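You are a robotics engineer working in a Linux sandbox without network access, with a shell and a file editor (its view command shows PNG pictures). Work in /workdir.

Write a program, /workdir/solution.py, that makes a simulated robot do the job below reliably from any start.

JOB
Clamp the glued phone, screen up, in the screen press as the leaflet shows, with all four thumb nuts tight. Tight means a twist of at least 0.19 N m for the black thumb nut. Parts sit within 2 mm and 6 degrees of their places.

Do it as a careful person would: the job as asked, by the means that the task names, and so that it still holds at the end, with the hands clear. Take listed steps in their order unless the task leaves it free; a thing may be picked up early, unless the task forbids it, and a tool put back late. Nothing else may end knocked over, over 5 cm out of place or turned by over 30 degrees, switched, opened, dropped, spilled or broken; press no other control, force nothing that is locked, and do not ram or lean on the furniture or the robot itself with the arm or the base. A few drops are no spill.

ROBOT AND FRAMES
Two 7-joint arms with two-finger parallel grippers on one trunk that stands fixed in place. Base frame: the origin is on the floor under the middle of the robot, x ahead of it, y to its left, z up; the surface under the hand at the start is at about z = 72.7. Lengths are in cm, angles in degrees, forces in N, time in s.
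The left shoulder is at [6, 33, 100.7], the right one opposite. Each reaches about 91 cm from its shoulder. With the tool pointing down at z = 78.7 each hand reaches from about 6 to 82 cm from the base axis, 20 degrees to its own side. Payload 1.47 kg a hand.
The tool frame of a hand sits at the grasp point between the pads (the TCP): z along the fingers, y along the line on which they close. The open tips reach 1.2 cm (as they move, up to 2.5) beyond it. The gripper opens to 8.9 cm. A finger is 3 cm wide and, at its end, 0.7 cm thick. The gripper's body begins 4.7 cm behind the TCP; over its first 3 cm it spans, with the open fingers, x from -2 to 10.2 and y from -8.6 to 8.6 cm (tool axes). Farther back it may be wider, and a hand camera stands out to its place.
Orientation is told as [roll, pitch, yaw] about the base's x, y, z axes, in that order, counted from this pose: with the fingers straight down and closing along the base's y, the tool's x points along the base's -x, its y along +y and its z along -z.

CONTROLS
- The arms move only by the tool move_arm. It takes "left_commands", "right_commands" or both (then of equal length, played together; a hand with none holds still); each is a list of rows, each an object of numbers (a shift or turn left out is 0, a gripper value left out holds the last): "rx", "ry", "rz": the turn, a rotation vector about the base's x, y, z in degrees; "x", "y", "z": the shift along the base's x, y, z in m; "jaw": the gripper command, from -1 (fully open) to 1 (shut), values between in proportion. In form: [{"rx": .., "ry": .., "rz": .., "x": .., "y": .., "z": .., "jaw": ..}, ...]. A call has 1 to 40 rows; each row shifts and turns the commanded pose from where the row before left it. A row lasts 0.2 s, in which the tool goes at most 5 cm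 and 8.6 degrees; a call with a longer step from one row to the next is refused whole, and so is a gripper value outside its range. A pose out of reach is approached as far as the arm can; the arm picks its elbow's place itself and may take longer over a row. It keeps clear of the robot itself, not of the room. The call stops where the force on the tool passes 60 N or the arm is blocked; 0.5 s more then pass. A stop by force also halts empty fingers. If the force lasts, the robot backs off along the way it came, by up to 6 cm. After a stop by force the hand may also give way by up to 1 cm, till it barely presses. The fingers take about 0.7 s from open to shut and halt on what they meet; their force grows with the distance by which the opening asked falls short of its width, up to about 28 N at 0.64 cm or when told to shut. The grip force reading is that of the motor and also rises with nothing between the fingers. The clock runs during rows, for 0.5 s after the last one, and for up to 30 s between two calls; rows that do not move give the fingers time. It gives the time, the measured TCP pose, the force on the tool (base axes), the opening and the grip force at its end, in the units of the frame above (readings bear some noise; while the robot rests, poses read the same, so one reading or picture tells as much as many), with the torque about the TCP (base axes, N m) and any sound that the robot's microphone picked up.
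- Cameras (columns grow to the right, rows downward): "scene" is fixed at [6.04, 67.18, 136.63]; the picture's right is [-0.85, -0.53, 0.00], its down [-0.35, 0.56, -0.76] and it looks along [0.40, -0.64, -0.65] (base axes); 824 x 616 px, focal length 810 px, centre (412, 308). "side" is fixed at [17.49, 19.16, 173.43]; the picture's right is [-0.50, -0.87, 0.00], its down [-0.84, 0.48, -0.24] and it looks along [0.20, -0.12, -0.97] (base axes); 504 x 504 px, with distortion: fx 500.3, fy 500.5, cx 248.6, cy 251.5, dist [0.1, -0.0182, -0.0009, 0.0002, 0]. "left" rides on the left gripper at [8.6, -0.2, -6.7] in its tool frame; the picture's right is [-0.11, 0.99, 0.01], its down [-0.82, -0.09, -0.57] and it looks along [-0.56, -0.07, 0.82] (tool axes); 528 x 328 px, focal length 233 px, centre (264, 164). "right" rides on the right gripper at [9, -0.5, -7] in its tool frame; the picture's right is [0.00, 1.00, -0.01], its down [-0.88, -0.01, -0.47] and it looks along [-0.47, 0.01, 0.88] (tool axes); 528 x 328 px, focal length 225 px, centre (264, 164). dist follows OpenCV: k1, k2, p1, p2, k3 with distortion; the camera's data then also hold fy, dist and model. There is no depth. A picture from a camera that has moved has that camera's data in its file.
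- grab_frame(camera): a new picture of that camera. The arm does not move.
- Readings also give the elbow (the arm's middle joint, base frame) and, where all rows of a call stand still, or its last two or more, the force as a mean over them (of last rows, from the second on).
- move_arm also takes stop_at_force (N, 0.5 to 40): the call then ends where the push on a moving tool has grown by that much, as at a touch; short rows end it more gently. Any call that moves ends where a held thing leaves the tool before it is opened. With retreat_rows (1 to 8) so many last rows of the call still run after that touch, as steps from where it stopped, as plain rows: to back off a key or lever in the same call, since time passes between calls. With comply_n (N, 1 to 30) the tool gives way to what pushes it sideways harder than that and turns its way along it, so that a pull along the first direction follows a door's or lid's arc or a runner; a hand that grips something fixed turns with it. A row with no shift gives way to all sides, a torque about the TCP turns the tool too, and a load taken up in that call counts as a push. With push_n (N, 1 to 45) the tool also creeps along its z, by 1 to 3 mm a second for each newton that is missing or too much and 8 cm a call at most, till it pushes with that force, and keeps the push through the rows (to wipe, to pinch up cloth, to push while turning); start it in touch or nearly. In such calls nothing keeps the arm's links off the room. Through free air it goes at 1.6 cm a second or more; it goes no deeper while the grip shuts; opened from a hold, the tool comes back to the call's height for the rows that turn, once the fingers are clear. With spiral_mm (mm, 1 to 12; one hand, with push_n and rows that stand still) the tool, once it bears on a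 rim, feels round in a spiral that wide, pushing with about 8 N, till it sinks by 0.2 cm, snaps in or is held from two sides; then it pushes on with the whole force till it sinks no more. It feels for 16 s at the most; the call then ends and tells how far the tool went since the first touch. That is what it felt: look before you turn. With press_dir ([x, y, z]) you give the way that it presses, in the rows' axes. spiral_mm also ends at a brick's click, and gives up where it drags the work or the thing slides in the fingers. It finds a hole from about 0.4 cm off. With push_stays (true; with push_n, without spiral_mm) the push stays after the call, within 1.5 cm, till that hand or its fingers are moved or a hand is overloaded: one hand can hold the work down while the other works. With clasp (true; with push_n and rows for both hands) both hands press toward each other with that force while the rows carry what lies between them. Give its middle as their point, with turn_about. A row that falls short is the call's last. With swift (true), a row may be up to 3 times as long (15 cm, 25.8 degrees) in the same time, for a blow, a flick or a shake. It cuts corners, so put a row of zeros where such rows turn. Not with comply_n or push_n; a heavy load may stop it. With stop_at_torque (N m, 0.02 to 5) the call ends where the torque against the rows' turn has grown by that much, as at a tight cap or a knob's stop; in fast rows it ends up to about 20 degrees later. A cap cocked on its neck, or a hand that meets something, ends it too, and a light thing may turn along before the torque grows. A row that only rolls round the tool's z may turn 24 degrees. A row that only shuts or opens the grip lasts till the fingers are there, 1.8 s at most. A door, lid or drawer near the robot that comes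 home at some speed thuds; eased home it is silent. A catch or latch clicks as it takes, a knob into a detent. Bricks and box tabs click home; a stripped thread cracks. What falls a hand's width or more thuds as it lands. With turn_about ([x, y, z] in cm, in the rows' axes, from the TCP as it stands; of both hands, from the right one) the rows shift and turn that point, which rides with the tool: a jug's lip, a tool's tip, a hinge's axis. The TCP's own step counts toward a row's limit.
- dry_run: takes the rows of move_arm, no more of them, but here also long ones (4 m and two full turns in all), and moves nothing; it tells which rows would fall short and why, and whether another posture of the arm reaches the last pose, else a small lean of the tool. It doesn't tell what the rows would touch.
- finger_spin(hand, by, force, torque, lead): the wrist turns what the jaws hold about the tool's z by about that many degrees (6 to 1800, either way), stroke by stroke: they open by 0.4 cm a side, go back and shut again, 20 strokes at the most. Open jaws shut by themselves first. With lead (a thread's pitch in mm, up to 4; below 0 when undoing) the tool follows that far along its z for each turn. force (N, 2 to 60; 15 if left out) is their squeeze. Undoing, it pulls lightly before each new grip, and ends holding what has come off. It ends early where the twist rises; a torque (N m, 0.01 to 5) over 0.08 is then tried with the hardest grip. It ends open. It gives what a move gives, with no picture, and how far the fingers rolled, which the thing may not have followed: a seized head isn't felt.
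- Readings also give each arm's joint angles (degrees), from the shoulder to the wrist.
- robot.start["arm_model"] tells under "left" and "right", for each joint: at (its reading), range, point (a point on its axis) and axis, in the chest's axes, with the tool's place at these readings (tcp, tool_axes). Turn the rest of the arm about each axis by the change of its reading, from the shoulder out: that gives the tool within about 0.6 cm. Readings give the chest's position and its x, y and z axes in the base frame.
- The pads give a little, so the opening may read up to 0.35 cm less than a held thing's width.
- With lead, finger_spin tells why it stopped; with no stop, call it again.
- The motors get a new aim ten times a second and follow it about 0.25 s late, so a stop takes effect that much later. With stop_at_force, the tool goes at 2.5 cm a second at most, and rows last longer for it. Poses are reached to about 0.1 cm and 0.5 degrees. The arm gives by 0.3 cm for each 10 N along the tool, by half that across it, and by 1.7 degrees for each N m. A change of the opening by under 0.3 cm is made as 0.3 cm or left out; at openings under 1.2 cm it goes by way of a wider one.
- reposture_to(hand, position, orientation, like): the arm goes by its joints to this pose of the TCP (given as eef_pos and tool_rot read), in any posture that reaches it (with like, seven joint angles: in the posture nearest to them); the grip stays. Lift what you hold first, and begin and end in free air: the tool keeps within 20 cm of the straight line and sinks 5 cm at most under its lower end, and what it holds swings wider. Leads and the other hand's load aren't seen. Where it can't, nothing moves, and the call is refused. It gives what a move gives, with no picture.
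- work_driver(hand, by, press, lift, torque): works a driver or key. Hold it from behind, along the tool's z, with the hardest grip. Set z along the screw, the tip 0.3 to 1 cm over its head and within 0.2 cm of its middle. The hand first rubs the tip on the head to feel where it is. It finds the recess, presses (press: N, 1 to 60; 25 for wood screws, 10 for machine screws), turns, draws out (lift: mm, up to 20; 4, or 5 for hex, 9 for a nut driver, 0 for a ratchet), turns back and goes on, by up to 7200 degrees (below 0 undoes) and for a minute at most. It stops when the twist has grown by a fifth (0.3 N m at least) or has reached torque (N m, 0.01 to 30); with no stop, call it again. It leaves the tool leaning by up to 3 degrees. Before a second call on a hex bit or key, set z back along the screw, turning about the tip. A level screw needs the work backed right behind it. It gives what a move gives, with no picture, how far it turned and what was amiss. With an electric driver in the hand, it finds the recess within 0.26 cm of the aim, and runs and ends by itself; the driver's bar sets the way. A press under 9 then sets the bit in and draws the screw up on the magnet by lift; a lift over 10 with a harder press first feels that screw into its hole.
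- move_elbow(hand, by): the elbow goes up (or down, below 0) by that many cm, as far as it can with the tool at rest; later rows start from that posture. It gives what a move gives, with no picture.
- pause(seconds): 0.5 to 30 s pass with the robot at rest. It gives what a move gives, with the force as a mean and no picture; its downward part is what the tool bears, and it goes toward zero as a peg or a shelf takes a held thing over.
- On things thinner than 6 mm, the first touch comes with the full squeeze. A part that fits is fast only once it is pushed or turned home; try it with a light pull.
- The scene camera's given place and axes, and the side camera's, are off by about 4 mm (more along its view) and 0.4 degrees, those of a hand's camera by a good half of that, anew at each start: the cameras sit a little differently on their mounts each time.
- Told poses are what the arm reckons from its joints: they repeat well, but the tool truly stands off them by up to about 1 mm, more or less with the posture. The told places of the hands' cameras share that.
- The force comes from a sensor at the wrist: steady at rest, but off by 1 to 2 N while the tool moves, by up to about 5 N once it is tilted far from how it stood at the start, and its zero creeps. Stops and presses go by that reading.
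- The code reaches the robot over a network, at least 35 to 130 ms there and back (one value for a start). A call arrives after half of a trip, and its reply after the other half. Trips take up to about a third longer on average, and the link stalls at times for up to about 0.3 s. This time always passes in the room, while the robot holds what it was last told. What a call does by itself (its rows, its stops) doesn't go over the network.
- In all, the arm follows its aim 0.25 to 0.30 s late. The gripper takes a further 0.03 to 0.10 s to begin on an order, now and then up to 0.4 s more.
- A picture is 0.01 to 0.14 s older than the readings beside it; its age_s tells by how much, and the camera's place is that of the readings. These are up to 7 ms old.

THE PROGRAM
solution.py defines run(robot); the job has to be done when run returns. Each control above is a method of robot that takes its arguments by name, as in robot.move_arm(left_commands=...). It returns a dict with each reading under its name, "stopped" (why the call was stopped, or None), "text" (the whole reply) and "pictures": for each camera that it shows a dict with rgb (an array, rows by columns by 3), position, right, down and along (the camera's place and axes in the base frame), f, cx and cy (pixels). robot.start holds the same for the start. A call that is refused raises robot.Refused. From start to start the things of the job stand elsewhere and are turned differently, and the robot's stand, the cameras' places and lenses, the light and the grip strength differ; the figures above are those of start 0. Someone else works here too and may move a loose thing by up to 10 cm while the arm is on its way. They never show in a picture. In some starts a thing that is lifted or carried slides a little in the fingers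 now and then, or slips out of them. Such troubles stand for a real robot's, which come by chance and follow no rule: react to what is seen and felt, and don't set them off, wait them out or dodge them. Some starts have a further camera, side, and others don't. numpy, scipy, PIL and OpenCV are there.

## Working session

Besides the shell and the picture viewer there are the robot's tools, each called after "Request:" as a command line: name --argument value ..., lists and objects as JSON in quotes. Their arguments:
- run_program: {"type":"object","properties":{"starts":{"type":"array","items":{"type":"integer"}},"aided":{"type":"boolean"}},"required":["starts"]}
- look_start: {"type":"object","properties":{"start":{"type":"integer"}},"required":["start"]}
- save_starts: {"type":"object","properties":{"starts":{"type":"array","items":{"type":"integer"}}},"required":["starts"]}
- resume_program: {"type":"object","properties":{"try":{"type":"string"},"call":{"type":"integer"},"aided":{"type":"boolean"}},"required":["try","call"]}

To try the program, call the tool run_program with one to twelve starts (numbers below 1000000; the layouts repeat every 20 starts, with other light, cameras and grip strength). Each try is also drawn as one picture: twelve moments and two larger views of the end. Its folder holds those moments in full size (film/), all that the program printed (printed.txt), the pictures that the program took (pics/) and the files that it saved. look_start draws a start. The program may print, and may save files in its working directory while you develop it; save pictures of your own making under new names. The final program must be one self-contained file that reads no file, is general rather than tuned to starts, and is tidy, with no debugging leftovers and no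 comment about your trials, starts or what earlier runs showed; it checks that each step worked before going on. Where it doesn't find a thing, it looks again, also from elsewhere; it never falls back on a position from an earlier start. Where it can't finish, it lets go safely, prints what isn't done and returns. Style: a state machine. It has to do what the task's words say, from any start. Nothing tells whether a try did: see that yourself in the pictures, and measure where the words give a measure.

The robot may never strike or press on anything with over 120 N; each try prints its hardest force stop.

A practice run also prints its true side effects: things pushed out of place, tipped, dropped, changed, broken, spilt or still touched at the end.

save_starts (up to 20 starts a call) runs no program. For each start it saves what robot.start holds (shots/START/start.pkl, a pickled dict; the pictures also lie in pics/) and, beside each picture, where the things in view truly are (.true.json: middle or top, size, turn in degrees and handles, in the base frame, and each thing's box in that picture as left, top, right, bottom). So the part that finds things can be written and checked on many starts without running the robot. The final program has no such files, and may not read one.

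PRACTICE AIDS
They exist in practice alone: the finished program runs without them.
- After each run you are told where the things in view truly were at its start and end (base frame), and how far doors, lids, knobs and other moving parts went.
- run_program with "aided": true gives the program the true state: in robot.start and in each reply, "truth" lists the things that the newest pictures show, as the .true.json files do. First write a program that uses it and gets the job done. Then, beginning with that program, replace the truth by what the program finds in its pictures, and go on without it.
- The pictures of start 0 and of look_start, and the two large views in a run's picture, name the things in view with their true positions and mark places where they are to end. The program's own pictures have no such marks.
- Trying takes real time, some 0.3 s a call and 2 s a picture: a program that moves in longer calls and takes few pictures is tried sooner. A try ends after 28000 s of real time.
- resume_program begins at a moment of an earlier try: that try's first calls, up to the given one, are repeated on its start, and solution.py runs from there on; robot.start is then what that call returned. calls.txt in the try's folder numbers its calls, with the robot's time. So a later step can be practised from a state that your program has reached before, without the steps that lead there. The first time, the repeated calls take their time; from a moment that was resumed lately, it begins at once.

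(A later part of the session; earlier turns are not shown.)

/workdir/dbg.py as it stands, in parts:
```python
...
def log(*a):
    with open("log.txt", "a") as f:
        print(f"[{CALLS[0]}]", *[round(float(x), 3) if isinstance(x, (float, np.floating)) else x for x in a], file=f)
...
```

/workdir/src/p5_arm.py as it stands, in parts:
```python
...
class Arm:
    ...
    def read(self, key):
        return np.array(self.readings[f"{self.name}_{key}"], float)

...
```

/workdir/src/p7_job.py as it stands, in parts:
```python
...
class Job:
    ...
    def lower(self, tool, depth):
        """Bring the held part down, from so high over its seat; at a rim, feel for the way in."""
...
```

View /workdir/tmp/m.png

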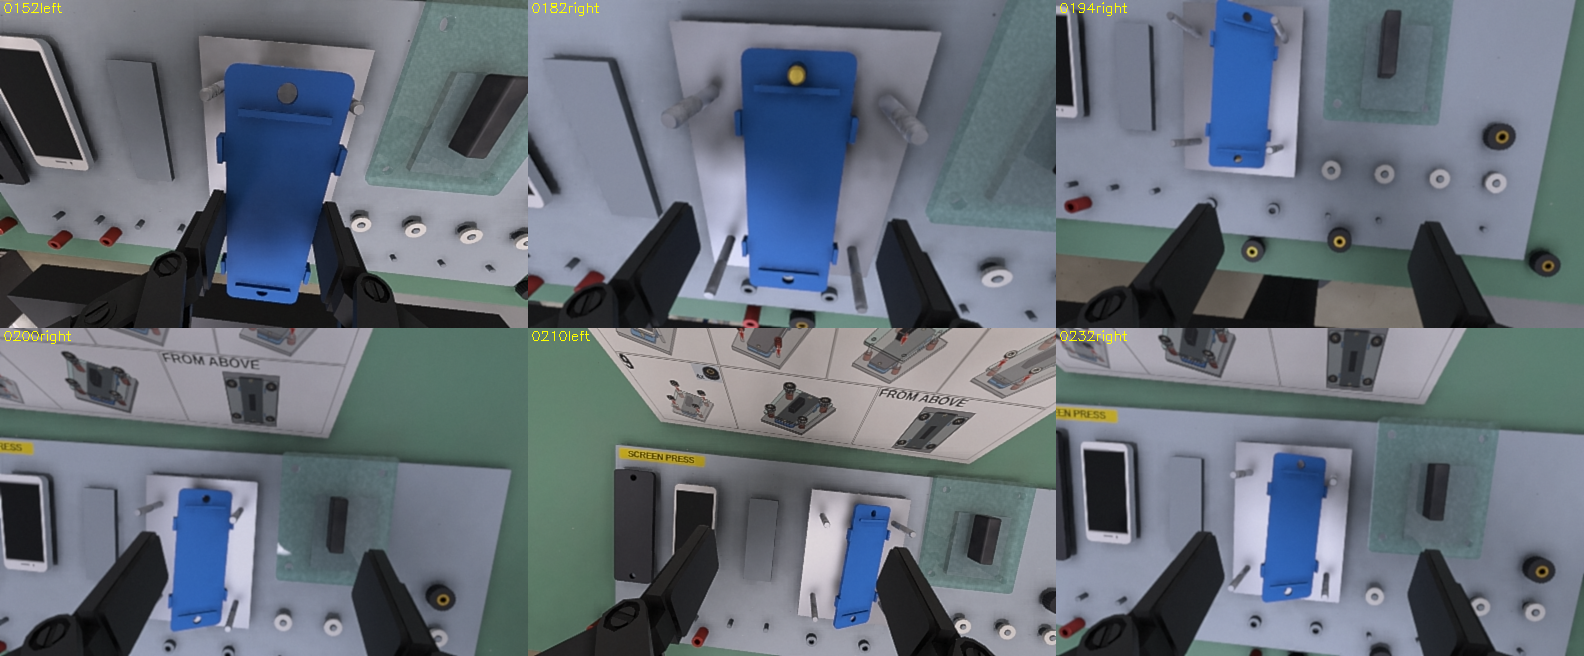

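```bash
cd /workdir && python - <<'EOF'
import glob,re
n=0;ns=0
for f in sorted(glob.glob('runs/0[3-6]*/log.txt')):
    L=open(f).read().split('\n')
    if 'SURVEY' not in L[0]: continue
    n+=1; out=[]; want=None; k=0
    for l in L:
        if 'MOVE' in l: kind=l.split()[2]; k+=1
        if 'STATE' in l: st=l.split()[2]
        if 'SETBACK' in l and ('left the' in l or 'did not come up' in l):
            out.append(f' | {k}.{kind} {st[:4].lower()}'); want=kind
        if want and f'stock {want} [' in l and want in('mould','phone','pad','plate'):
            out.append(' '+' '.join(l.split()[-2:])); want=None
    if out: ns+=1; print(f.split('/')[1][:3]+'/'+f.split('/')[1][9:],''.join(out))
print(n,ns)
EOF
cat x_fall.py | head -40
```

```text
032/13  | 3.mould pick t0 q0.88
034/14  | 5.pad pick t0 q0.78
034/4  | 4.phone pick t0 q0.73 | 12.washer pick
034/5  | 16.washer inse | 17.washer inse
034/7  | 2.dowel inse
034/8  | 6.pad pick t0 q0.89
036/107  | 4.phone pick t0 q1.00
036/109  | 14.washer inse
039/105  | 2.dowel pick
041/121  | 4.phone set_ t0 q0.84 | 6.phone pick t0 q0.95
041/124  | 12.washer inse
043/141  | 4.phone set_ t0 q0.98
043/150  | 21.nut set_
043/153  | 3.mould inse
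046/163  | 3.mould inse t5 q0.78 | 7.sleeve inse
046/173  | 4.phone inse t0 q0.99
047/163  | 7.sleeve inse
047/200  | 4.phone insp t4 q0.94
047/202  | 3.mould pick t0 q0.66 | 4.mould pick t0 q0.82
047/214  | 14.washer inse
047/215  | 3.mould inse t24 q0.84
047/218  | 3.mould pick t0 q0.74 | 4.mould pick t0 q0.71 | 5.mould pick t0 q0.81
051/228  | 6.phone insp t0 q0.94
061/240  | 3.mould inse t7 q0.74 | 4.mould insp t26 q0.77
061/258  | 2.dowel inse | 6.phone pick t0 q1.00
135 25


# test only: lay one nut on its side, one upside down and a washer on edge
def test_grips(kind, scale):
    tip = tip_reach(WIDTHS[kind] * scale) + SKIN
    def by_corner(x, height, lean):
        return tool_pose([x, 0, height], 180, lean) @ shifted([1.5 if lean >= 0 else -1.5, 0, -tip])
    if kind == "washer":
        return [Grip(by_corner(1.55, -0.65, -28), WIDTHS[kind] * scale, 0, 0)]
    return [Grip(by_corner(1.3, 0.2, -28), WIDTHS[kind] * scale, 0, 0), Grip(inverse(turned(Z * 180) @ lying(kind, scale)) @ by_corner(1.95, 0, -28), WIDTHS[kind] * scale, 0, 0)]

def upset(self, kind, source, target, rng):
    bench = self.bench
    planner = Planner(bench, self.arms, kind)
    planner.grips = [g for g in planner.grips if not g.upright and g.cost > 4.7 and g.cost < 4.9 and kind == "nut"] + test_grips(kind, bench.scale)
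    moves = []
    for part in [p for p in bench.loose if p.kind == kind and abs(tilt_of(p.pose) - source) < 5][::-1][:(1 if source else 4)]:
        obstacles, cloud = bench.obstacles(part), bench.shapes[kind].cloud
        box = np.r_[bench.shapes[kind].middle, np.ptp(cloud, axis=0) / 2][None]
        H = planner.holds(part.pose, part)
        for _ in range(200 if H else 0):
            pose = bench.at(rng.uniform(-20, 4), rng.uniform(-26, 12), 0) @ turned(Z * rng.uniform(0, 360))
            pose[2, 3] = floor = bench.ground(place_of(pose)[None])[0]
            if np.ptp(bench.ground(place_of(pose) + compass(8) * 2)) > 0.01 or floor > bench.kit[2, 3] - 0.1: continue
            pose = pose @ target(kind, bench.scale)
            if gap_to(box, carry(inverse(pose), obstacles[obstacles[:, 2] > floor + 0.05])) < 1: continue
            there = planner.holds(pose, part)
            if len(STEPS) == 3 and not any(g in (planner.grips[1], planner.grips[3]) and c < 4 for (_, g), (c, _) in there.items()): continue
            for key, (cost, tool) in there.items():
                if key in H: moves.append(Move(part, cost + H[key][0] + key[1].cost, *key, H[key][1], tool, None))
    for move in sorted(moves, key=lambda m: m.cost)[:8]:
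        self.use(move.arm)
        poses = (self.route(move.arm, move.arm.pose, move.pick) + [move.pick] * 3 + self.route(move.arm, move.pick, move.place) + [move.place])
        if move.arm.can_follow(poses):
            self.move = move
            log("UPSET", kind, source, target.__name__, move.arm.name, move.cost, bench.middle(move.part), "to", bench.middle(Part(kind, move.goal)), move.goal[:3, 2], tool_lean(move.pick))
            return True
    log("UPSET none", kind, source, len(moves))

STEPS = [("nut", 0, lying), ("nut", 90, overturned), ("nut", 0, lying), ("washer", 0, lying)]
```

```bash
cd /workdir && ls && wc -l src/*.py && cat build.sh final.sh ed.py
```

```text
__pycache__
ba.py
bedlog.sh
build.sh
crops.py
dbg.py
dev.py
e40.py
e41.py
e42.py
e43.py
e44.py
e45.py
e46.py
e47.py
e48.py
e49.py
e50.py
e51.py
e52.py
e53.py
e54.py
e55.py
e56.py
e57.py
e58.py
e59.py
e60.py
e61.py
e62.py
ed.py
final.sh
final_055.py
fing.py
fingfit.py
last.py
lg.sh
meas.py
montage.py
ortho.py
perr.py
pics
runs
rv.py
shots
sm.sh
solution.py
src
src_bak1
src_bak10
src_bak11
src_bak2
src_bak3
src_bak4
src_bak5
src_bak6
src_bak7
src_bak8
src_bak9
src_drag
start0
t1.py
t10.py
t11.py
t12.py
t13.py
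t14.py
t15.py
t16.py
t17.py
t18.py
t19.py
t2.py
t20.py
t21.py
t22.py
t23.py
t24.py
t25.py
t26.py
t27.py
t28.py
t29.py
t3.py
t30.py
t31.py
t32.py
t33.py
t34.py
t35.py
t36.py
t37.py
t38.py
t39.py
t4.py
t40.py
t41.py
t42.py
t43.py
t44.py
t45.py
t46.py
t47.py
t48.py
t49.py
t5.py
t50.py
t51.py
t52.py
t53.py
t54.py
t55.py
t56.py
t57.py
t58.py
t59.py
t6.py
t60.py
t61.py
t62.py
t63.py
t64.py
t65.py
t66.py
t67.py
t68.py
t69.py
t7.py
t70.py
t71.py
t72.py
t73.py
t74.py
t75.py
t76.py
t77.py
t78.py
t79.py
t8.py
t80.py
t81.py
t82.py
t83.py
t84.py
t85.py
t86.py
t87.py
t88.py
t89.py
t9.py
tmp
unused.py
x1.py
x2.py
x3.py
x4.py
x5.py
x6.py
x7.py
x8.py
x_bed.py
x_drag.py
x_fall.py
x_mould.py
x_near.py
x_pad.py
x_peek.py
x_stand.py
x_stop.py
x_tmp.py
x_wash.py
xlib.py
   105 src/p1_geometry.py
   266 src/p2_models.py
   282 src/p3_vision.py
   381 src/p4_bench.py
   223 src/p5_arm.py
   260 src/p6_plan.py
   755 src/p7_job.py
  2272 total
#!/bin/bash
# [R=checkpoint] build.sh [extra.py] : debug build
cd /workdir
cat src/p1*.py dbg.py src/p[2-9]*.py $1 > solution.py
if [ -n "$R" ]; then sed -i "s#^RESUME = None#RESUME = '/workdir/$(ls $R | tail -1)'#" solution.py; fi
python -m py_compile solution.py
#!/bin/bash
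# the final build: no debugging lines
cd /workdir
cat src/p[1-9]*.py | grep -v '#DBG' > ${1:-solution.py}
python -m py_compile ${1:-solution.py}
import glob
def path(n): return glob.glob(f'/workdir/src/p{n}*.py')[0]
def sub(n,*pairs):
    p=path(n);s=open(p).read()
    for a,b in zip(pairs[::2],pairs[1::2]):
        assert s.count(a)==1,(s.count(a),a);s=s.replace(a,b)
    open(p,'w').write(s)
def span(n,a,b,new):
    p=path(n);s=open(p).read();assert s.count(a)==1,(s.count(a),a);i=s.index(a);j=s.index(b,i+1) if b else len(s)
    open(p,'w').write(s[:i]+new+s[j:])
```

```bash
cd /workdir && cat src/p7_job.py
```

```text
# ---------------------------------------------------------------- the job

MAX_SETBACKS = 8  # in a row
MAX_SETBACKS = 5  #DBG
SEATED, TIGHT, TWIST = 0.14, 0.22, 0.28  # N m: a nut has met its washer; is surely tight; the aim
# The first pictures: how far ahead and aside the hand is, how it leans and how wide it opens.
SURVEY_SHOTS = ((56, 26, 25, FULL_OPEN), (60, 16, 44, 2.5), (58, 8, 30, 1.2), (50, 2, 15, 4.0),
                (46, 16, 10, 6.5))


class State(Enum):
    SURVEY = auto()
    GAUGE = auto()
    CHOOSE = auto()
    SEARCH = auto()
    PICK = auto()
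    SET_ASIDE = auto()
    INSPECT = auto()
    INSERT = auto()
    PRESS_HOME = auto()
    STRAIGHTEN = auto()
    BED = auto()
    TIGHTEN = auto()
    CHECK = auto()
    RECOVER = auto()
    FINISH = auto()
    END = auto()


class Job:
    """A state machine: each state is the method of its name, which gives the next state."""

    def __init__(self, robot):
        self.robot = robot
        self.state = State.SURVEY
        self.arms = [Arm(robot, "left"), Arm(robot, "right")]
        self.arm = self.arms[0]  # the one at work; the other rests
        self.bench = self.move = None
        self.held = None  # the pose of the part in the hand, in the tool frame
        self.perched = False  # whether a dowel was felt to stand on its hole's rim
        self.slack = []  # the nuts on the studs that are yet to be proved tight
        self.vacated = set()  # kind and seat of the parts that were found gone from their places
        self.setbacks = 0  # since the last step that worked
        self.misses = 0  # grips tried since a part last got anywhere

    def run(self):
        while self.state is not State.END:
            name = self.state.name.lower()
            log("STATE", self.state.name, self.arm.readings.get("t"), time.strftime("%H:%M:%S")); checkpoint(self, self.state)  #DBG
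            try:
                self.state = getattr(self, name)()
            except (Setback, self.robot.Refused, ValueError, LookupError, cv2.error) as trouble:
                print(f"{name}: {str(trouble)[:100]}")
                log("SETBACK", trouble, "" if isinstance(trouble, Setback) else __import__("traceback").format_exc())  #DBG
                self.setbacks += 1
                if self.state is State.FINISH:
                    self.state = State.END
                else:
                    self.state = State.RECOVER if self.setbacks < MAX_SETBACKS else State.FINISH

    # ------------------------------------------------------------ means

    @property
    def offset(self):
        """After a setback, the cameras look from so much farther on."""
        return (0, -4, 4)[self.setbacks % 3]

    def aloft(self, pose):
        """The pose, raised till hand and part pass over the studs."""
        height = 15.0 if self.held is not None and self.move.part.kind == "pad" else 10.5
        return shifted(Z * max(0, self.bench.kit[2, 3] + height - pose[2, 3])) @ pose

    def gap_to_leaflet(self, tool):
        return gap_to(HAND_BOXES, carry(inverse(tool), self.bench.leaflet))

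    def route(self, arm, start, goal):
        """Poses from the start to above the goal, over the kit and clear of the leaflet."""
        for back in (0, 7, 14):
            stops = [start, self.aloft(start), self.aloft(goal)]
            if back:
                stops[2:2] = [shifted(-X * back) @ stop for stop in stops[1:]]
            poses = [pose for a, b in zip(stops, stops[1:]) for pose in arm.between(a, b)]
            gaps = [self.gap_to_leaflet(pose) for pose in poses]
            if min(gaps) > min(2.0, gaps[0] - 0.1, gaps[-1] - 0.1):
                break
        return poses

    def travel(self, goal, width=None):
        stopped = self.arm.follow(self.route(self.arm, self.arm.pose, goal), width)
        self.arrive(self.aloft(goal), stopped)
        self.arm.tuck_elbow()

    def approach(self, goal, width=None):
        """Go straight to a pose among the things, with nothing to be touched on the way."""
        self.arrive(goal, self.arm.go(goal, width, step=0.4, stop_at_force=5))

    def arrive(self, goal, stopped):
        pose = self.arm.pose
        if stopped or distance(pose, goal) > 0.6 or np.linalg.norm(turn_between(pose, goal)) > 3:
            log("short", place_of(pose), place_of(goal), turn_between(pose, goal), self.arm.read("joint angles"))  #DBG
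            raise Setback(stopped or "the hand fell short")
        self.arm.tare = float(np.clip(self.arm.read("force")[2], 0, 5))

    def rest(self):
        """Take the hand as near to its resting place as it gets, and unwind the arm from there."""
        stopped = self.arm.follow(self.route(self.arm, self.arm.pose, self.arm.home))
        if self.arm.above(self.bench.kit) < 17:
            raise Setback(stopped or "the hand fell short")
        self.arm.unwind()

    def use(self, arm):
        """Work with this arm. The one at work rests if it's the other, or its wrist is flipped."""
        if arm is not self.arm or arm.read("joint angles")[5] < 0:
            self.rest()
            self.arm = arm

    def look(self):
        return self.bench.balance(self.arm.look())

    def overview(self, arm):
        """Pictures of this arm's half of the bench, from above."""
        self.use(arm)
        views = []
        for x, y in ((-7, 6), (-10, 30), (8, 26), (8, 4)):
            camera = place_of(self.bench.at(x + self.offset, (y + self.offset) * arm.side, 27))
            camera[1] = arm.side * max(arm.side * camera[1], -12)
            poses = [tool_pose(camera + X * dx, yaw, lean) @ shifted([-9, 0, 7]) for dx in (0, 4, -4, 8, -8)
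                     for lean in (22, 12, 32, 0) for yaw in (180, 180 - 35 * arm.side)]
            pose = next((pose for pose in poses if Planner.strain(arm, pose) < 2.0), None)
            if pose is not None:
                self.travel(pose, FULL_OPEN)
                views.append(self.look())
        return views

    def sight_press(self, view, near, part):
        """Find the press anew behind a part, the most exactly about a place; tells if it's seen."""
        bench = self.bench
        others = bench.loose + [other for other in bench.fitted if other.kind not in UPPER]
        view = view.behind(bench.covers(others) + bench.covers([part], 0.15))
        close, far = (fit(bench.assembly(), bench.base, [view], np.array([0.25, 0.25, 0]) * doubt,
                          (0.15, 0.15, 0.8 * doubt), pivot=place_of(near)) for doubt in (1, 3))
        found = far if far.score > close.score + 0.04 else close
        log("press", carry(found.pose @ inverse(bench.base), place_of(near)) - place_of(near), turn_between(bench.base, found.pose), found.score, round(found.length), "FAR" * (found is far))  #DBG
        if found.length < 60:  # all but hidden: nothing speaks against its known place
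            return True
        if found.score > 0.5:
            spot = carry(inverse(bench.base), place_of(near))
            bench.move_press(level(carry(found.pose, spot), yaw_of(found.pose)) @ shifted(-spot))
        return found.score > 0.5

    def sight_held(self, view):
        """Measure how the part sits in the fingers, where it may have slid."""
        tool, kind = self.arm.pose, self.move.part.kind
        shape, guess = self.bench.shapes[kind], tool @ self.held
        if not self.arm.holding:
            raise Setback(f"the {kind} has left the fingers")
        if kind == "pad":
            return self.sight_pad(view)
        if kind == "mould":  # it gives in the grip
            shape = shape.scaled([1, self.arm.width / (WIDTHS[kind] * self.bench.scale), 1])
        slide = (0.5, 0.04, 0.3), (0.5, 3 if kind in ROUND else 6, 0.7)
        still, slid = (fit(shape, guess, [view], *doubts, kind, 0.005, tool[:3, :3], carry(tool, Z * 2))
                       for doubts in ((0.04, 0.4), slide))
        before, after = (view.project(carry(pose, shape.cloud))[:, 1] for pose in (guess, slid.pose))
        log("held", *[x for f in (still, slid) for x in ((place_of(f.pose) - place_of(guess)) @ tool[:3, :3], turn_between(guess, f.pose) @ tool[:3, :3], f.score)])  #DBG
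        if max(still.score, slid.score) < 0.45 and kind not in ROUND:
            raise Setback(f"the {kind} is not seen in the fingers")
        if slid.score > max(still.score + 0.12, 0.6) and np.abs(after - before).mean() > 1.8:
            log("SLID", np.abs(after - before).mean())  #DBG
            self.held = inverse(tool) @ slid.pose
        elif kind not in ROUND and still.score > 0.6:
            self.held = inverse(tool) @ still.pose

    def sight_pad(self, view):
        """The pad bends: only the hole in its short end tells how far it has slid."""
        guess = self.arm.pose @ self.held
        hole, end = self.bench.pad_end(int(self.held[0, 0] < 0), 1.2)
        drooping = guess @ turned(np.cross(Z, unit(hole)) * 11, hole)
        found = max((fit(end, shifted(Z * rise) @ drooping, [view], (0.4, 0.05, 0.3), (0, 5, 0.3), "pad",
                         axes=guess[:3, :3], pivot=carry(guess, hole + Z * rise)) for rise in (0.2, 0.7)),
                    key=lambda found: found.score)
        slid = (carry(inverse(guess) @ found.pose, hole) - hole)[0]
        log("pad end", carry(inverse(guess) @ found.pose, hole) - hole, turn_between(guess, found.pose) @ guess[:3, :3], found.score)  #DBG
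        if found.score < 0.6:
            raise Setback("the pad is not seen in the fingers")
        if abs(slid) > 0.3:
            self.held = self.held @ shifted(X * slid)

    def sight_hole(self, number):
        """The way from a hole of the pad to its dowel, on which that end of the pad lies."""
        bench, (hole, end) = self.bench, self.bench.pad_end(number, 3.0)
        self.travel(self.arm.pose)
        view = self.look()
        self.sight_press(view, bench.seat("dowel", number), Part("pad", bench.seat("pad", 0)))
        pad = level([*bench.base[:2, 3], bench.entry("pad")], yaw_of(bench.base))
        found = max((fit(end, pad @ shifted(X * along), [view], (0.3, 0.4, 0.03), (2, 3, 2), "pad",
                         axes=pad[:3, :3], pivot=carry(pad, hole + X * along)) for along in spread(-1.5, 1.5, 0.5)),
                    key=lambda found: found.score + bench.match(Part("pad", found.pose), [view]))
        way = (carry(pad, hole) - carry(found.pose, hole)) * [1, 1, 0]
        log("hole", number, -way @ pad[:3, :3], turn_between(pad, found.pose), found.score)  #DBG
        if found.score < 0.6 or np.linalg.norm(way) > 1.5:
            raise Setback("the pad's hole is not seen near its dowel")
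        return way

    def tool_for(self, goal):
        """The tool's pose that brings the held part to a pose."""
        part = self.arm.pose @ self.held
        turn = (swing_between(part[:3, 2], goal[:3, 2]) if self.move.part.kind in ROUND
                else turn_between(part, goal))
        return shifted(place_of(goal) - place_of(part)) @ turned(turn, place_of(part)) @ self.arm.pose

    def line_up(self, goal, height):
        """Bring the held part so high above its goal; gives the tool's pose for the goal."""
        bench, arm = self.bench, self.arm
        on_press = inverse(bench.base) @ goal
        for _ in range(4):
            view = self.look()
            self.sight_held(view)
            if distance(goal, bench.base) < 10:
                if not self.sight_press(view, goal, Part(self.move.part.kind, arm.pose @ self.held)):
                    raise Setback("the press is not where it was seen")
                goal = bench.base @ on_press
            tool = self.tool_for(goal)
            if np.linalg.norm(turn_between(tool, self.move.place)) > 20:
                raise Setback(f"the {self.move.part.kind} has turned in the fingers")
            above = shifted(Z * height) @ tool
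            if distance(above, arm.pose) < 0.4 and np.linalg.norm(turn_between(above, arm.pose)) < 2:
                break
            self.approach(shifted(Z * max(0, arm.above(above) - 1)) @ above)
            self.approach(above)
        return tool

    def hover(self, tool):
        """Each move ends a little off: repeat till the part is exactly over its goal."""
        arm, kind = self.arm, self.move.part.kind
        leeway = [0.6, 0.6, 5 if kind in ROUND else 0.4 if kind == "pad" else 0.15]
        for _ in range(8):
            if (np.abs(turn_between(arm.pose, tool)) < leeway).all():
                break
            self.approach(shifted(Z * 0.3) @ tool @ turned(Z * 1.5))
            self.approach(tool)
        aim = place_of(tool @ self.held)
        for height in (0, 0.25) * 4:
            self.approach(shifted(aim + Z * height - place_of(arm.pose @ self.held)) @ arm.pose)
            if np.linalg.norm((aim - place_of(arm.pose @ self.held))[:2]) < 0.03:
                break

    def drape(self, tool):
        """Lay the pad's long, hanging end beyond its dowel; draw it on with the short end raised."""
        pad = tool @ self.held
        back = -np.sign(self.held[0, 0]) * pad[:3, 0]
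        for out, up, pitch in ((3.2, 5.5, 0), (3.0, 1.4, 0), (2.0, 1.3, 15), (0.3, 1.0, 15), (0.1, 0.6, 0)):
            raised = turned(np.cross(Z, back) * pitch, place_of(pad) - 1.2 * back) @ tool
            self.approach(shifted(back * out + Z * up) @ raised)

    def lower(self, tool, depth):
        """Bring the held part down, from so high over its seat; at a rim, feel for the way in."""
        arm, kind = self.arm, self.move.part.kind
        def note(n): log(n, place_of(arm.pose @ self.held) - place_of(tool @ self.held), turn_between(tool, arm.pose), "depth", depth, arm.read("force"), arm.readings["t"])  #DBG
        rings = dict(mould=[0.08], plate=[0.08], phone=[0.07, 0.14]).get(kind, [])
        for nudge in np.vstack([0 * X] + [compass(6) * radius for radius in rings]):
            if nudge.any():
                arm.shift(Z * 0.5)
            self.hover(shifted(nudge + Z * (depth + 0.3)) @ tool)
            if arm.sink(shifted(Z * (depth - 0.2)) @ tool, 3):
                note("entry")  #DBG
                break
            note("no entry")  #DBG
            arm.picture()  #DBG
        else:
            arm.bear_down(10, 0.6, spiral_mm=3)
            note("spiral")  #DBG
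        enough = dict(pad=0.35, nut=THREAD + 0.3).get(kind, 0.25)
        arm.sink(shifted(Z * (enough - 0.1)) @ tool, 5, comply_n=2)
        note("sunk")  #DBG
        if kind in ("sleeve", "plate", "washer", "nut") and arm.above(tool) > enough - 0.05:
            arm.bear_down(10, 0.6, spiral_mm=2)  # it has caught on a stud
            enough += 0.25
            note("ledge")  #DBG
        if arm.above(tool) > enough:
            arm.picture()  #DBG
            raise Setback(f"the {kind} did not go down")
        down = arm.pose
        strayed = (place_of(down) - place_of(tool)) * [1, 1, 0]
        if kind in ROUND and np.linalg.norm(strayed) > 0.2:  # its stud must keep it from going on
            if not arm.feel(shifted(0.5 * unit(strayed)) @ down, 3, 0.04):
< truncated lines 287-474 >
...LL_OPEN)
                views.append(self.look())
            fits[arm] = fit(bench.press, kit, views, (0.3, 0.3, 0), (0.2, 0.2, 0.5), stretch=0.02, pivot=place_of(kit))
            log("gauge", arm.name, place_of(fits[arm].pose), yaw_of(fits[arm].pose), fits[arm].scale, fits[arm].score)  #DBG
        if min((found.score for found in fits.values()), default=0) < 0.6:
            raise Setback("the press is not where it was seen")
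        *place, yaw, scale = np.mean([[*place_of(found.pose), yaw_of(found.pose), found.scale]
                                      for found in fits.values()], axis=0)
        for arm, found in fits.items():
            arm.offset = arm.offset + place - place_of(found.pose)
        bench.kit = bench.base = level(place, yaw)
        bench.set_scale(bench.scale * scale)
        bench.gauged = True
        return State.SEARCH

    def search(self):
        """Look over the whole bench."""
        arms = sorted(self.arms, key=lambda arm: arm is not self.arm)
        views = [view for arm in arms for view in self.overview(arm)]
        self.bench.find_press(views)
        self.bench.take_stock(views)
        return State.CHOOSE

    def choose(self):
        """Decide which part goes next, with which hand and grip."""
        kind = self.bench.due
        if self.slack or kind is None:
            return State.TIGHTEN if self.slack else State.FINISH
        planner = Planner(self.bench, self.arms, kind)
        parts = [part for part in self.bench.loose if part.kind == kind]
        for part in parts:
            if self.bench.seat_of(part) is not None and not self.perched:
                self.move = Move(part, seat=self.bench.seat_of(part))
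                return State.PRESS_HOME if kind == "dowel" else State.CHECK
        chance = np.random.default_rng(self.setbacks)  # after setbacks, other ways get their turn

        def rank(move):
            return move.cost + 0.3 * (move.arm is not self.arm) + chance.uniform(0, 2 * max(self.setbacks - 1, 0))

        for relays in np.roll(range(3), -(self.misses // 3)):  # a grip that keeps failing is left
            moves = [move for part in parts for move in planner.moves(part, relays)]
            for move in sorted(moves, key=rank)[:8]:
                self.use(move.arm)
                poses = (self.route(move.arm, move.arm.pose, move.pick) + [move.pick] * 3
                         + self.route(move.arm, move.pick, move.place) + [move.place])
                if move.arm.can_follow(poses):
                    self.move = move
                    log("MOVE", kind, move.arm.name, move.cost, "relays", relays, self.bench.middle(move.part), "yaw/lean", np.array([tool_yaw(move.pick) % 360, np.degrees(np.arcsin(move.pick[2, 0])), tool_yaw(move.place) % 360, np.degrees(np.arcsin(move.place[2, 0]))]).round(), "seat", move.seat)  #DBG
                    return State.PICK
        raise Setback(f"no {kind} is within reach" if parts else f"no {kind} is to be seen")

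    def pick(self):
        """Measure the part from close by, grip it and lift it."""
        arm, bench, move = self.arm, self.bench, self.move
        part, width = move.part, move.grip.width
        grasp = move.grip.tool
        part.pose = move.pick @ inverse(grasp)  # the one of its like poses that the grip is made for
        self.perched, self.misses = False, self.misses + 1
        bench.doubted.append(part)
        for share in (1, 0.5, 0):  # a hand that is to lean back looks from as upright as it can
            upright = turned(Y * share * max(0, -tool_lean(move.pick)))
            lookout = withdrawn(move.pick, 3) @ upright
            if tool_lean(move.pick) > -3 or arm.can_follow(self.route(arm, arm.pose, lookout) + [lookout]):
                break
        self.travel(lookout, min(width + 3, FULL_OPEN))
        views = []
        for doubt, height in ((2.0, 3.0), (0.7, None)):
            views.append(self.look())
            seen = bench.measure(part, bench.blind(part.kind, views), doubt)
            latest = bench.measure(seen, bench.blind(part.kind, views[-1:]), 0.3)
            log("seen", bench.middle(seen) - bench.middle(part), tilt_of(seen.pose), np.array(seen.detail), bench.middle(latest) - bench.middle(seen), latest.quality)  #DBG
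            if latest.quality < dict(phone=0.65, pad=0.5, washer=0.3).get(part.kind, 0.4):
                raise Setback(f"the {part.kind} is not where it was seen")
            part.pose = seen.pose
            if height:
                self.approach(withdrawn(part.pose @ grasp, height) @ upright)
        tool = self.reach_down(part.pose @ grasp, part.kind)
        if not arm.grip(width, SQUEEZES.get(part.kind)):
            raise Setback(f"the fingers did not get the {part.kind}")
        log("grip", arm.width - width, arm.read("grip_force"), arm.read("force"))  #DBG
        move.pick = arm.pose
        miss = inverse(arm.pose) @ tool  # across the pads, the grip has made up for it
        self.held = (shifted(place_of(miss) * [1, 0, 1]) @ turned(Y * turn_between(np.eye(4), miss))
                     @ inverse(grasp))
        bench.loose.remove(part)
        bench.doubted.remove(part)
        if arm.shift(Z * 1.5, 0.4) or not arm.holding:
            raise Setback(f"the {part.kind} did not come up")
        return State.SET_ASIDE if move.seat is None else State.INSPECT

    def set_aside(self):
        """Put the part down where it can be taken with another grip or hand."""
        move, kind = self.move, self.move.part.kind
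        self.travel(move.place)
        self.put_down(self.line_up(move.goal, 1.2))
        self.bench.loose.append(Part(kind, self.bench.settled(kind, move.goal)[0]))
        self.arm.shift(Z * 3)
        self.misses = 0
        return State.CHOOSE

    def inspect(self):
        """Look past the held part whether those that it will cover are still in their places."""
        arm, bench, move, kind = self.arm, self.bench, self.move, self.move.part.kind
        verdicts = {part: [] for part in bench.fitted
                    if part.kind == BENEATH.get(kind) and (part.kind, part.seat) not in self.vacated
                    and (kind != "nut" or part.seat == move.seat)}
        over = self.aloft(move.place)
        lookouts = [over @ shifted(Y * aside * (5 if kind in ROUND else 10)) for aside in (1, -1)]
        for lookout in sorted([over, *map(self.aloft, lookouts)], key=lambda pose: distance(pose, arm.pose)):
            if all(map(any, verdicts.values())):
                break
            if lookout is not over and (self.gap_to_leaflet(lookout) < 2
                                        or not arm.can_follow(self.route(arm, arm.pose, lookout))):
                log("no lookout", self.gap_to_leaflet(lookout))  #DBG
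                continue
            self.travel(lookout)
            view, held = self.look(), Part(kind, arm.pose @ self.held)
            if self.sight_press(view, move.goal, held):
                for part in verdicts:
                    verdicts[part].append(bench.presence(part, view.behind(bench.covers([held], 0.15))))
        for part, seen in verdicts.items():
            if False in seen and not any(seen):
                bench.fitted.remove(part)
                self.vacated.add((part.kind, part.seat))
                raise Setback(f"the {part.kind} is gone from its place")
        return State.INSERT

    def insert(self):
        """Carry the part to its seat, lower it there and let go."""
        move, kind = self.move, self.move.part.kind
        self.travel(move.place)
        depth = self.bench.entry(kind) - move.goal[2, 3]
        tool = self.line_up(move.goal, depth + (5.5 if kind == "pad" else 0.8))
        if kind == "pad":
            self.drape(shifted(Z * depth) @ tool)
        (self.work_in if kind == "dowel" else self.lower)(tool, depth)
        self.release()
        self.arm.shift(Z * 3, 1.0)
        return dict(dowel=State.PRESS_HOME, pad=State.BED).get(kind, State.CHECK)

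    def press_home(self):
        """Feel that a dowel is down in its hole; else press till it is."""
        bench, number = self.bench, self.move.seat
        if distance(self.arm.pose, seat := bench.seat("dowel", number)) < 10:
            self.sight_press(self.look(), seat, Part("dowel", seat))  # it may have been dragged
        ways = self.touches(bench.dowel_top(number))
        height, pressed = self.touch(ways, 4), False
        self.perched = height > HOLE_DEPTH - 0.2
        for enough, force in (0.1, 25), (0.12, 45), (0.2, 45):
            if height < enough or self.perched:
                break
            self.arm.bear_down(force, 5, comply_n=1)
            self.arm.bear_down(1, 2.5, comply_n=1)
            self.arm.shift(Z * 1.2)
            height, pressed = self.touch(ways, 4), True
        if abs(height) > 0.22:
            raise Setback("the dowel is not home")
        return State.STRAIGHTEN if pressed else State.CHECK

    def straighten(self):
        """A tight dowel keeps any lean that it got: pinch it upright from two directions."""
        bench, seat = self.bench, self.move.seat
        dowel = Part("dowel", bench.seat("dowel", seat))
        arm, *tools = Planner(bench, self.arms, "dowel").pinches(dowel, self.arm)
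        self.use(arm)
        for grasp in inverse(dowel.pose) @ tools:
            self.travel(dowel.pose @ grasp, WIDTHS["dowel"] + PLAY)
            self.approach(shifted(Z * 3) @ dowel.pose @ grasp)
            self.sight_press(self.look(), dowel.pose, dowel)
            self.approach(bench.seat("dowel", seat) @ grasp)
            if not arm.grip(WIDTHS["dowel"] * bench.scale):
                raise Setback("the dowel is not in its hole")
            log("pinch", round(tool_yaw(arm.pose)), arm.width, arm.read("force"))  #DBG
            self.release()
            arm.shift(Z * 3, 1.0)
        arm.picture()  #DBG
        return State.CHECK

    def bed(self):
        """Feel that both dowels come through the pad; slide an end that lies on one till it drops."""
        for number in range(len(HOLES)):
            for _ in range(5):
                if self.touch(self.touches(self.bench.dowel_top(number)), 4) < 0.3:
                    break
                way = self.sight_hole(number)
                self.touch(self.touches(self.bench.dowel_top(number)), 4)
                self.arm.bear_down(4, 1.0, [shifted(way * share) @ self.arm.pose for share in spread(0, 1, 0.12)])
                self.arm.shift(Z * 1.2)
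            else:
                raise Setback("the pad does not drop over a dowel")
        return State.CHECK

    def check(self):
        """Count the part as fitted if it is seen in its place; a dowel has been felt there."""
        bench, move = self.bench, self.move
        kind = move.part.kind
        part = Part(kind, bench.seat(kind, move.seat), seat=move.seat)
        if not (kind == "dowel" or (self.shows(part, THREAD, 0.5) if kind == "nut" else self.shows(part))):
            raise Setback(f"the {kind} is not seen in its place")
        bench.fitted.append(part)
        bench.move_press(bench.base)
        if kind == "nut":  # after the last one, the others are tried once more
            nuts = [other for other in bench.fitted if other.kind == kind]
            self.slack = [part] if bench.due else nuts[::-1]
        self.setbacks = self.misses = 0
        return State.CHOOSE

    def tighten(self):
        """Run a nut down stroke by stroke, till it stands against the full twist."""
        nut, width = self.slack[0], WIDTHS["nut"] * self.bench.scale
        for arm, stroke in Planner(self.bench, self.arms, "nut").strokes(nut, self.arm):
            self.use(arm)
            if arm.can_follow(self.route(arm, arm.pose, stroke[0]) + stroke):
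                break
        else:
            raise Setback("a nut is out of reach")
        self.travel(stroke[0], width + PLAY)
        self.approach(stroke[0])
        angle, seated, passes = NOTCH * (len(stroke) - 1), nut.snug, 0
        drift = np.zeros(3)  # where the stud is felt to be, from where it was seen
        for _ in range(6 + int(1.6 * 360 * THREAD / PITCH / angle)):
            axis = place_of(nut.pose) + drift
            zero, push = arm.twist_about(axis), -arm.read("force")
            if not arm.grip(width):
                self.slack.remove(nut)
                self.bench.fitted.remove(nut)
                raise Setback("the nut is not on its stud")
            push += arm.read("force")
            if seated:
                twist = self.wring(axis, zero)
                seated, passes = twist > SEATED, passes + (twist >= TIGHT)
                if twist >= TWIST or passes == 2:  # else the pads slip before that
                    break
            else:
                nut.run += PITCH * angle / 360
                seated = bool(self.sweep(angle, axis, nut.run < 0.96 * THREAD, stop_at_torque=SEATED))
                log("stroke", place_of(arm.pose) - place_of(stroke[-1]), round(tool_yaw(arm.pose) % 360), push, arm.read("force"), drift[:2], arm.readings["t"])  #DBG
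            push += arm.read("force")
            self.release()
            drift = np.clip(drift + GIVE * (push - arm.read("force")) / 2 * [1, 1, 0], -0.2, 0.2)
            back = NOTCH * np.argmin([np.linalg.norm(turn_between(arm.pose, tool)) for tool in stroke])
            start = shifted(drift) @ stroke[0]
            self.arrive(start, self.sweep(-back, axis, True, [start]))
        else:
            raise Setback("the nut does not get tight")
        self.release()
        arm.shift(Z * 2, 1.0)
        if not (nut.snug or self.shows(nut)):
            raise Setback("the nut is not down on its washer")
        nut.snug = True
        self.slack.remove(nut)
        self.setbacks = 0
        return State.CHOOSE

    def recover(self):
        """Try once more with a part that is still held; else empty the hand and look again."""
        if self.bench is None:
            return State.SURVEY
        if (self.held is not None and self.move.seat is not None and self.setbacks % 2
                and self.move.part.kind == self.bench.due and self.arm.holding and self.rise()):
            return State.INSERT
        self.empty_hand()
        self.rest()
        return State.SEARCH if self.bench.gauged else State.SURVEY

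    def finish(self):
        """Tell what is left undone, and take the hands away."""
        if self.bench is None:
            print("Not done: the press was not found, so nothing is fitted.")
            return State.END
        undone = [f"{len(seats)} x {kind} to fit" for kind in ORDER if (seats := self.bench.free_seats(kind))]
        undone += [f"{len(self.slack)} x nut to prove tight"] * bool(self.slack)
        print(f"Not done: {', '.join(undone)}." if undone else "The phone is clamped.")
        self.empty_hand()
        self.rest()
        return State.END


def run(robot):
    robot = Counted(robot)  #DBG
    if RESUME: return resume(robot)  #DBG
    Job(robot).run()
```

```bash
cd /workdir && sed -n 285,476p src/p7_job.py
```

```text
        if kind in ROUND and np.linalg.norm(strayed) > 0.2:  # its stud must keep it from going on
            if not arm.feel(shifted(0.5 * unit(strayed)) @ down, 3, 0.04):
                raise Setback(f"the {kind} went down beside its stud")
            note("tether")  #DBG
            arm.go(down)

    def sound(self, tool, depth):
        """Feel beside the hole how far the dowel sticks out; gives the tool's pose that seats it."""
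        arm, goal = self.arm, tool @ self.held
        beside = shifted(1.5 * unit((place_of(self.bench.base) - place_of(goal)) * [1, 1, 0]) + Z * depth) @ tool
        self.approach(shifted(Z * 0.8) @ beside)
        if not arm.feel(shifted(-Z) @ beside, 3, 0.06):
            raise Setback("the dowel met nothing")
        longer = arm.above(beside)
        log("sound", longer, arm.read("force"))  #DBG
        sight = carry(arm.pose, HAND_BOXES[0, :3]) - carry(arm.pose @ self.held, Z)
        way = sight / sight[2] if abs(longer) > 0.12 else Z  # pictures miss only what lies along this
        self.held = inverse(arm.pose) @ shifted(-way * longer) @ arm.pose @ self.held
        arm.shift(Z * 0.4)
        return self.tool_for(goal)

    def work_in(self, tool, depth):
        """Start the dowel in its hole, and bring it as far down as the fingers can."""
        arm, tool = self.arm, self.sound(tool, depth)
        def note(n, *a): log(n, place_of(arm.pose @ self.held) - place_of(tool @ self.held) - Z * depth, turn_between(tool, arm.pose), arm.read("force"), *a)  #DBG
        self.hover(shifted(Z * (depth + 0.3)) @ tool)
        arm.sink(shifted(Z * (depth - 0.2)) @ tool, 3)
        note("first", depth)  #DBG
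        for search in ({}, dict(spiral_mm=6 if self.setbacks else 3)):
            arm.bear_down(9, 0.6 if search else 2.0, **search)
            note("spiral" if search else "entry")  #DBG
            self.twist(tool)
            if arm.above(tool) < depth - 0.2:
                return
        raise Setback("the dowel did not find its hole")

    def twist(self, tool):
        """Turn a dowel that binds, under a light push: at some turn it slides home."""
        arm, axis = self.arm, place_of(self.arm.pose @ self.held)
        planner = Planner(self.bench, self.arms, "dowel")
        angles = planner.swivel(arm, shifted(-Z * arm.above(self.move.place)) @ arm.pose, axis)
        angle = 0
        for aim in angles:
            if arm.above(tool) < 0.12:
                break
            shares = spread(0, 1, NOTCH / abs(aim - angle))[1:]
            arm.bear_down(7, 1.0, [turned(Z * (aim - angle) * share, axis) @ arm.pose for share in shares])
            angle = aim
            log("turn", place_of(arm.pose @ self.held) - place_of(tool @ self.held), turn_between(tool, arm.pose), arm.read("force"), aim, len(angles))  #DBG

    def touches(self, point, arms=None):
        return Planner(self.bench, arms or self.arms, "dowel").touches(point, self.arm)

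    def touch(self, ways, force):
        """Feel for a point with shut fingertips; gives how far above it they met something."""
        arm, tool = cheapest(ways)
        self.use(arm)
        if distance(arm.pose, tool) > 4 or arm.width > 0.2:
            self.travel(tool)
            arm.set_width(0)
        self.approach(shifted(Z * 1.3) @ tool)
        if not arm.feel(shifted(-Z * 1.3) @ tool, force, 0.08):
            raise Setback("the fingertips met nothing")
        log("touch", arm.name, place_of(arm.pose) - place_of(tool), tool_yaw(tool), np.degrees(np.arcsin(tool[2, 0])))  #DBG
        return arm.above(tool)

    def reach_down(self, tool, kind):
        """Lower the open fingers round a part; gives the pose that suits it, by feel if it lies flat."""
        arm, width = self.arm, self.move.grip.width
        tips = carry(tool, corners_of(finger_boxes(width)))
        flat = kind in ROUND and (tips[:, 2] - self.bench.ground(tips)).min() < SKIN + 0.15
        self.approach(withdrawn(tool, 2.5), width + PLAY)
        met = arm.feel(shifted(Z * 0.3 * flat) @ tool, 4, 0.25)
        if flat and not met:
            arm.feel(shifted(-Z * 0.25) @ tool, 3, 0.06)
        log("down", place_of(arm.pose) - place_of(tool), flat)  #DBG
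        if distance(arm.pose, tool) > 0.35:
            raise Setback(f"something is in the way of the fingers at the {kind}")
        if flat:
            tool = shifted(Z * arm.above(tool)) @ tool
            arm.shift(Z * 0.1)
        return tool

    def release(self):
        self.arm.set_width(self.arm.gripped[1] + 0.65)
        self.held = None

    def put_down(self, tool):
        """Lower the held part till it rests, at about this pose of the tool, and let go."""
        self.arm.feel(shifted(Z * 0.5) @ tool, 5, 0.4)
        self.arm.feel(shifted(-Z * 0.5) @ tool, 3, 0.06)
        log("put down", place_of(self.arm.pose) - place_of(tool))  #DBG
        self.release()

    def rise(self):
        """Draw the hand straight up; tells whether it came free."""
        return not self.arm.feel(self.aloft(self.arm.pose), 12, 0.5)

    def empty_hand(self):
        """Put a held part back, or leave it where it sticks, and get the hand clear."""
        arm, move = self.arm, self.move
        if self.held is not None and arm.holding and self.rise():
            arm.follow(self.route(arm, arm.pose, move.pick))
            if not arm.lost:
                self.put_down(shifted(-Z * arm.above(move.pick)) @ arm.pose)
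        else:
            arm.set_width(arm.width + 1.0)
        self.held = None
        self.rise()

    def sweep(self, angle, axis, fast, then=(), **options):
        """Turn the hand clockwise round a stud, and go on; gives why it was stopped, or None."""
        start = self.arm.pose
        if fast and start[2, 2] < -0.999:  # a mere roll may go in long steps
            poses = [start @ turned(Z * angle * s) for s in spread(0, 1, 22.6 / (abs(angle) + 0.1))]
        else:
            poses = [shifted(-Z * PITCH * angle * s / 360) @ turned(-Z * angle * s, axis) @ start
                     for s in spread(0, 1, 7.6 / (abs(angle) + 0.1))]
        return self.arm.follow(poses[1:] + list(then), **options)

    def wring(self, axis, zero):
        """Turn the gripped nut bit by bit, up to the full twist; gives the most that it bore."""
        arm, start, twists = self.arm, self.arm.pose, [0.0]
        while twists[-1] < TWIST and turn_between(arm.pose, start)[2] < 44 and len(twists) < 25:
            arm.follow([turned(-Z * np.clip(25 * (TWIST - twists[-1]), 2, 5), axis) @ arm.pose])
            twists.append(arm.twist_about(axis) - zero)
            if "crack" in arm.readings["text"]: log("CRACK")  #DBG
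        log("wring", turn_between(start, arm.pose)[2], np.array(twists[1:]), arm.read("force"))  #DBG
        return max(twists)

    def shows(self, part, height=0.0, leeway=0.25):
        """Whether a picture, from here or else from aside, shows a part so high over its seat."""
        bench, kind, start = self.bench, part.kind, self.arm.pose
        if np.linalg.norm((start - part.pose)[:2, 3]) > 4:
            arm, start = cheapest(self.touches(place_of(part.pose) + 5 * Z))
            self.use(arm)
        for way in (0 * X, -4 * X + 3 * Y, -4 * X - 3 * Y):
            self.travel(shifted(way) @ start)
            if kind not in ROUND:
                self.arm.set_width(FULL_OPEN)
            view = self.look()
            if not self.sight_press(view, part.pose, part):
                continue
            seat = shifted(Z * height) @ bench.seat(kind, part.seat)
            doubt = dict(nut=(0.03, 0.03, 0.3), pad=(0.4, 0.3, 0)).get(kind, (0.2, 0.2, 0))
            found = fit(bench.shapes[kind], seat, [view], doubt, 1.0, kind)
            log("check", kind, place_of(found.pose) - place_of(seat), turn_between(seat, found.pose), found.score, self.arm.readings["t"])  #DBG
            if found.score > (0.78 if kind == "pad" else 0.62) and distance(found.pose, seat) < leeway:
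                return True
        return False

    # ------------------------------------------------------------ states

    def survey(self):
        """Calibrate the cameras, and find the kit, the leaflet and the table."""
        for arm in self.arms:
            way = place_of(arm.home) - 7 * arm.side * Y - place_of(arm.pose)
            arm.follow([shifted(way * s) @ arm.pose for s in spread(0, 1, 4 / (1 + np.linalg.norm(way)))[1:]])
        for arm in self.arms:
            arm.unwind()
        views = []
        for arm in self.arms:
            shots = []
            for x, y, lean, width in SURVEY_SHOTS:
                arm.go(tool_pose([x + self.offset, y * arm.side, 103], 180, lean), width)
                shots.append((arm.picture(), arm.pose, arm.width))
            arm.go(arm.home)
            arm.unwind()
            arm.calibrate(shots)
            views += [arm.view_of(*shot) for shot in shots]
        bench = Bench.find(views)
        ahead = views[1::len(SURVEY_SHOTS)] + views[2::len(SURVEY_SHOTS)]
        if bench is None or not bench.find_leaflet(ahead):
            raise Setback("the press or its leaflet is not to be seen")
        log("bench", place_of(bench.kit), yaw_of(bench.kit), bench.scale)  #DBG
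        bench.find_table(views)
        self.bench = bench
        return State.GAUGE

    def gauge(self):
        """Each hand feels how high the press is and sees it from close by; then they agree."""
        bench, fits = self.bench, {}
        for arm in self.arms:
            ways = [way for way in self.touches(place_of(bench.at(-2, 3.5 * arm.side, 0)), [arm]) if way[0] < 6]
            if not ways:
                continue
            kit, views = shifted(Z * self.touch(ways, 3)) @ bench.kit, []
            for way in ([0, 0, 7], [-2, 0, 5]):
                self.travel(shifted(way) @ arm.pose)
                arm.set_width(FULL_OPEN)
                views.append(self.look())
            fits[arm] = fit(bench.press, kit, views, (0.3, 0.3, 0), (0.2, 0.2, 0.5), stretch=0.02, pivot=place_of(kit))
```

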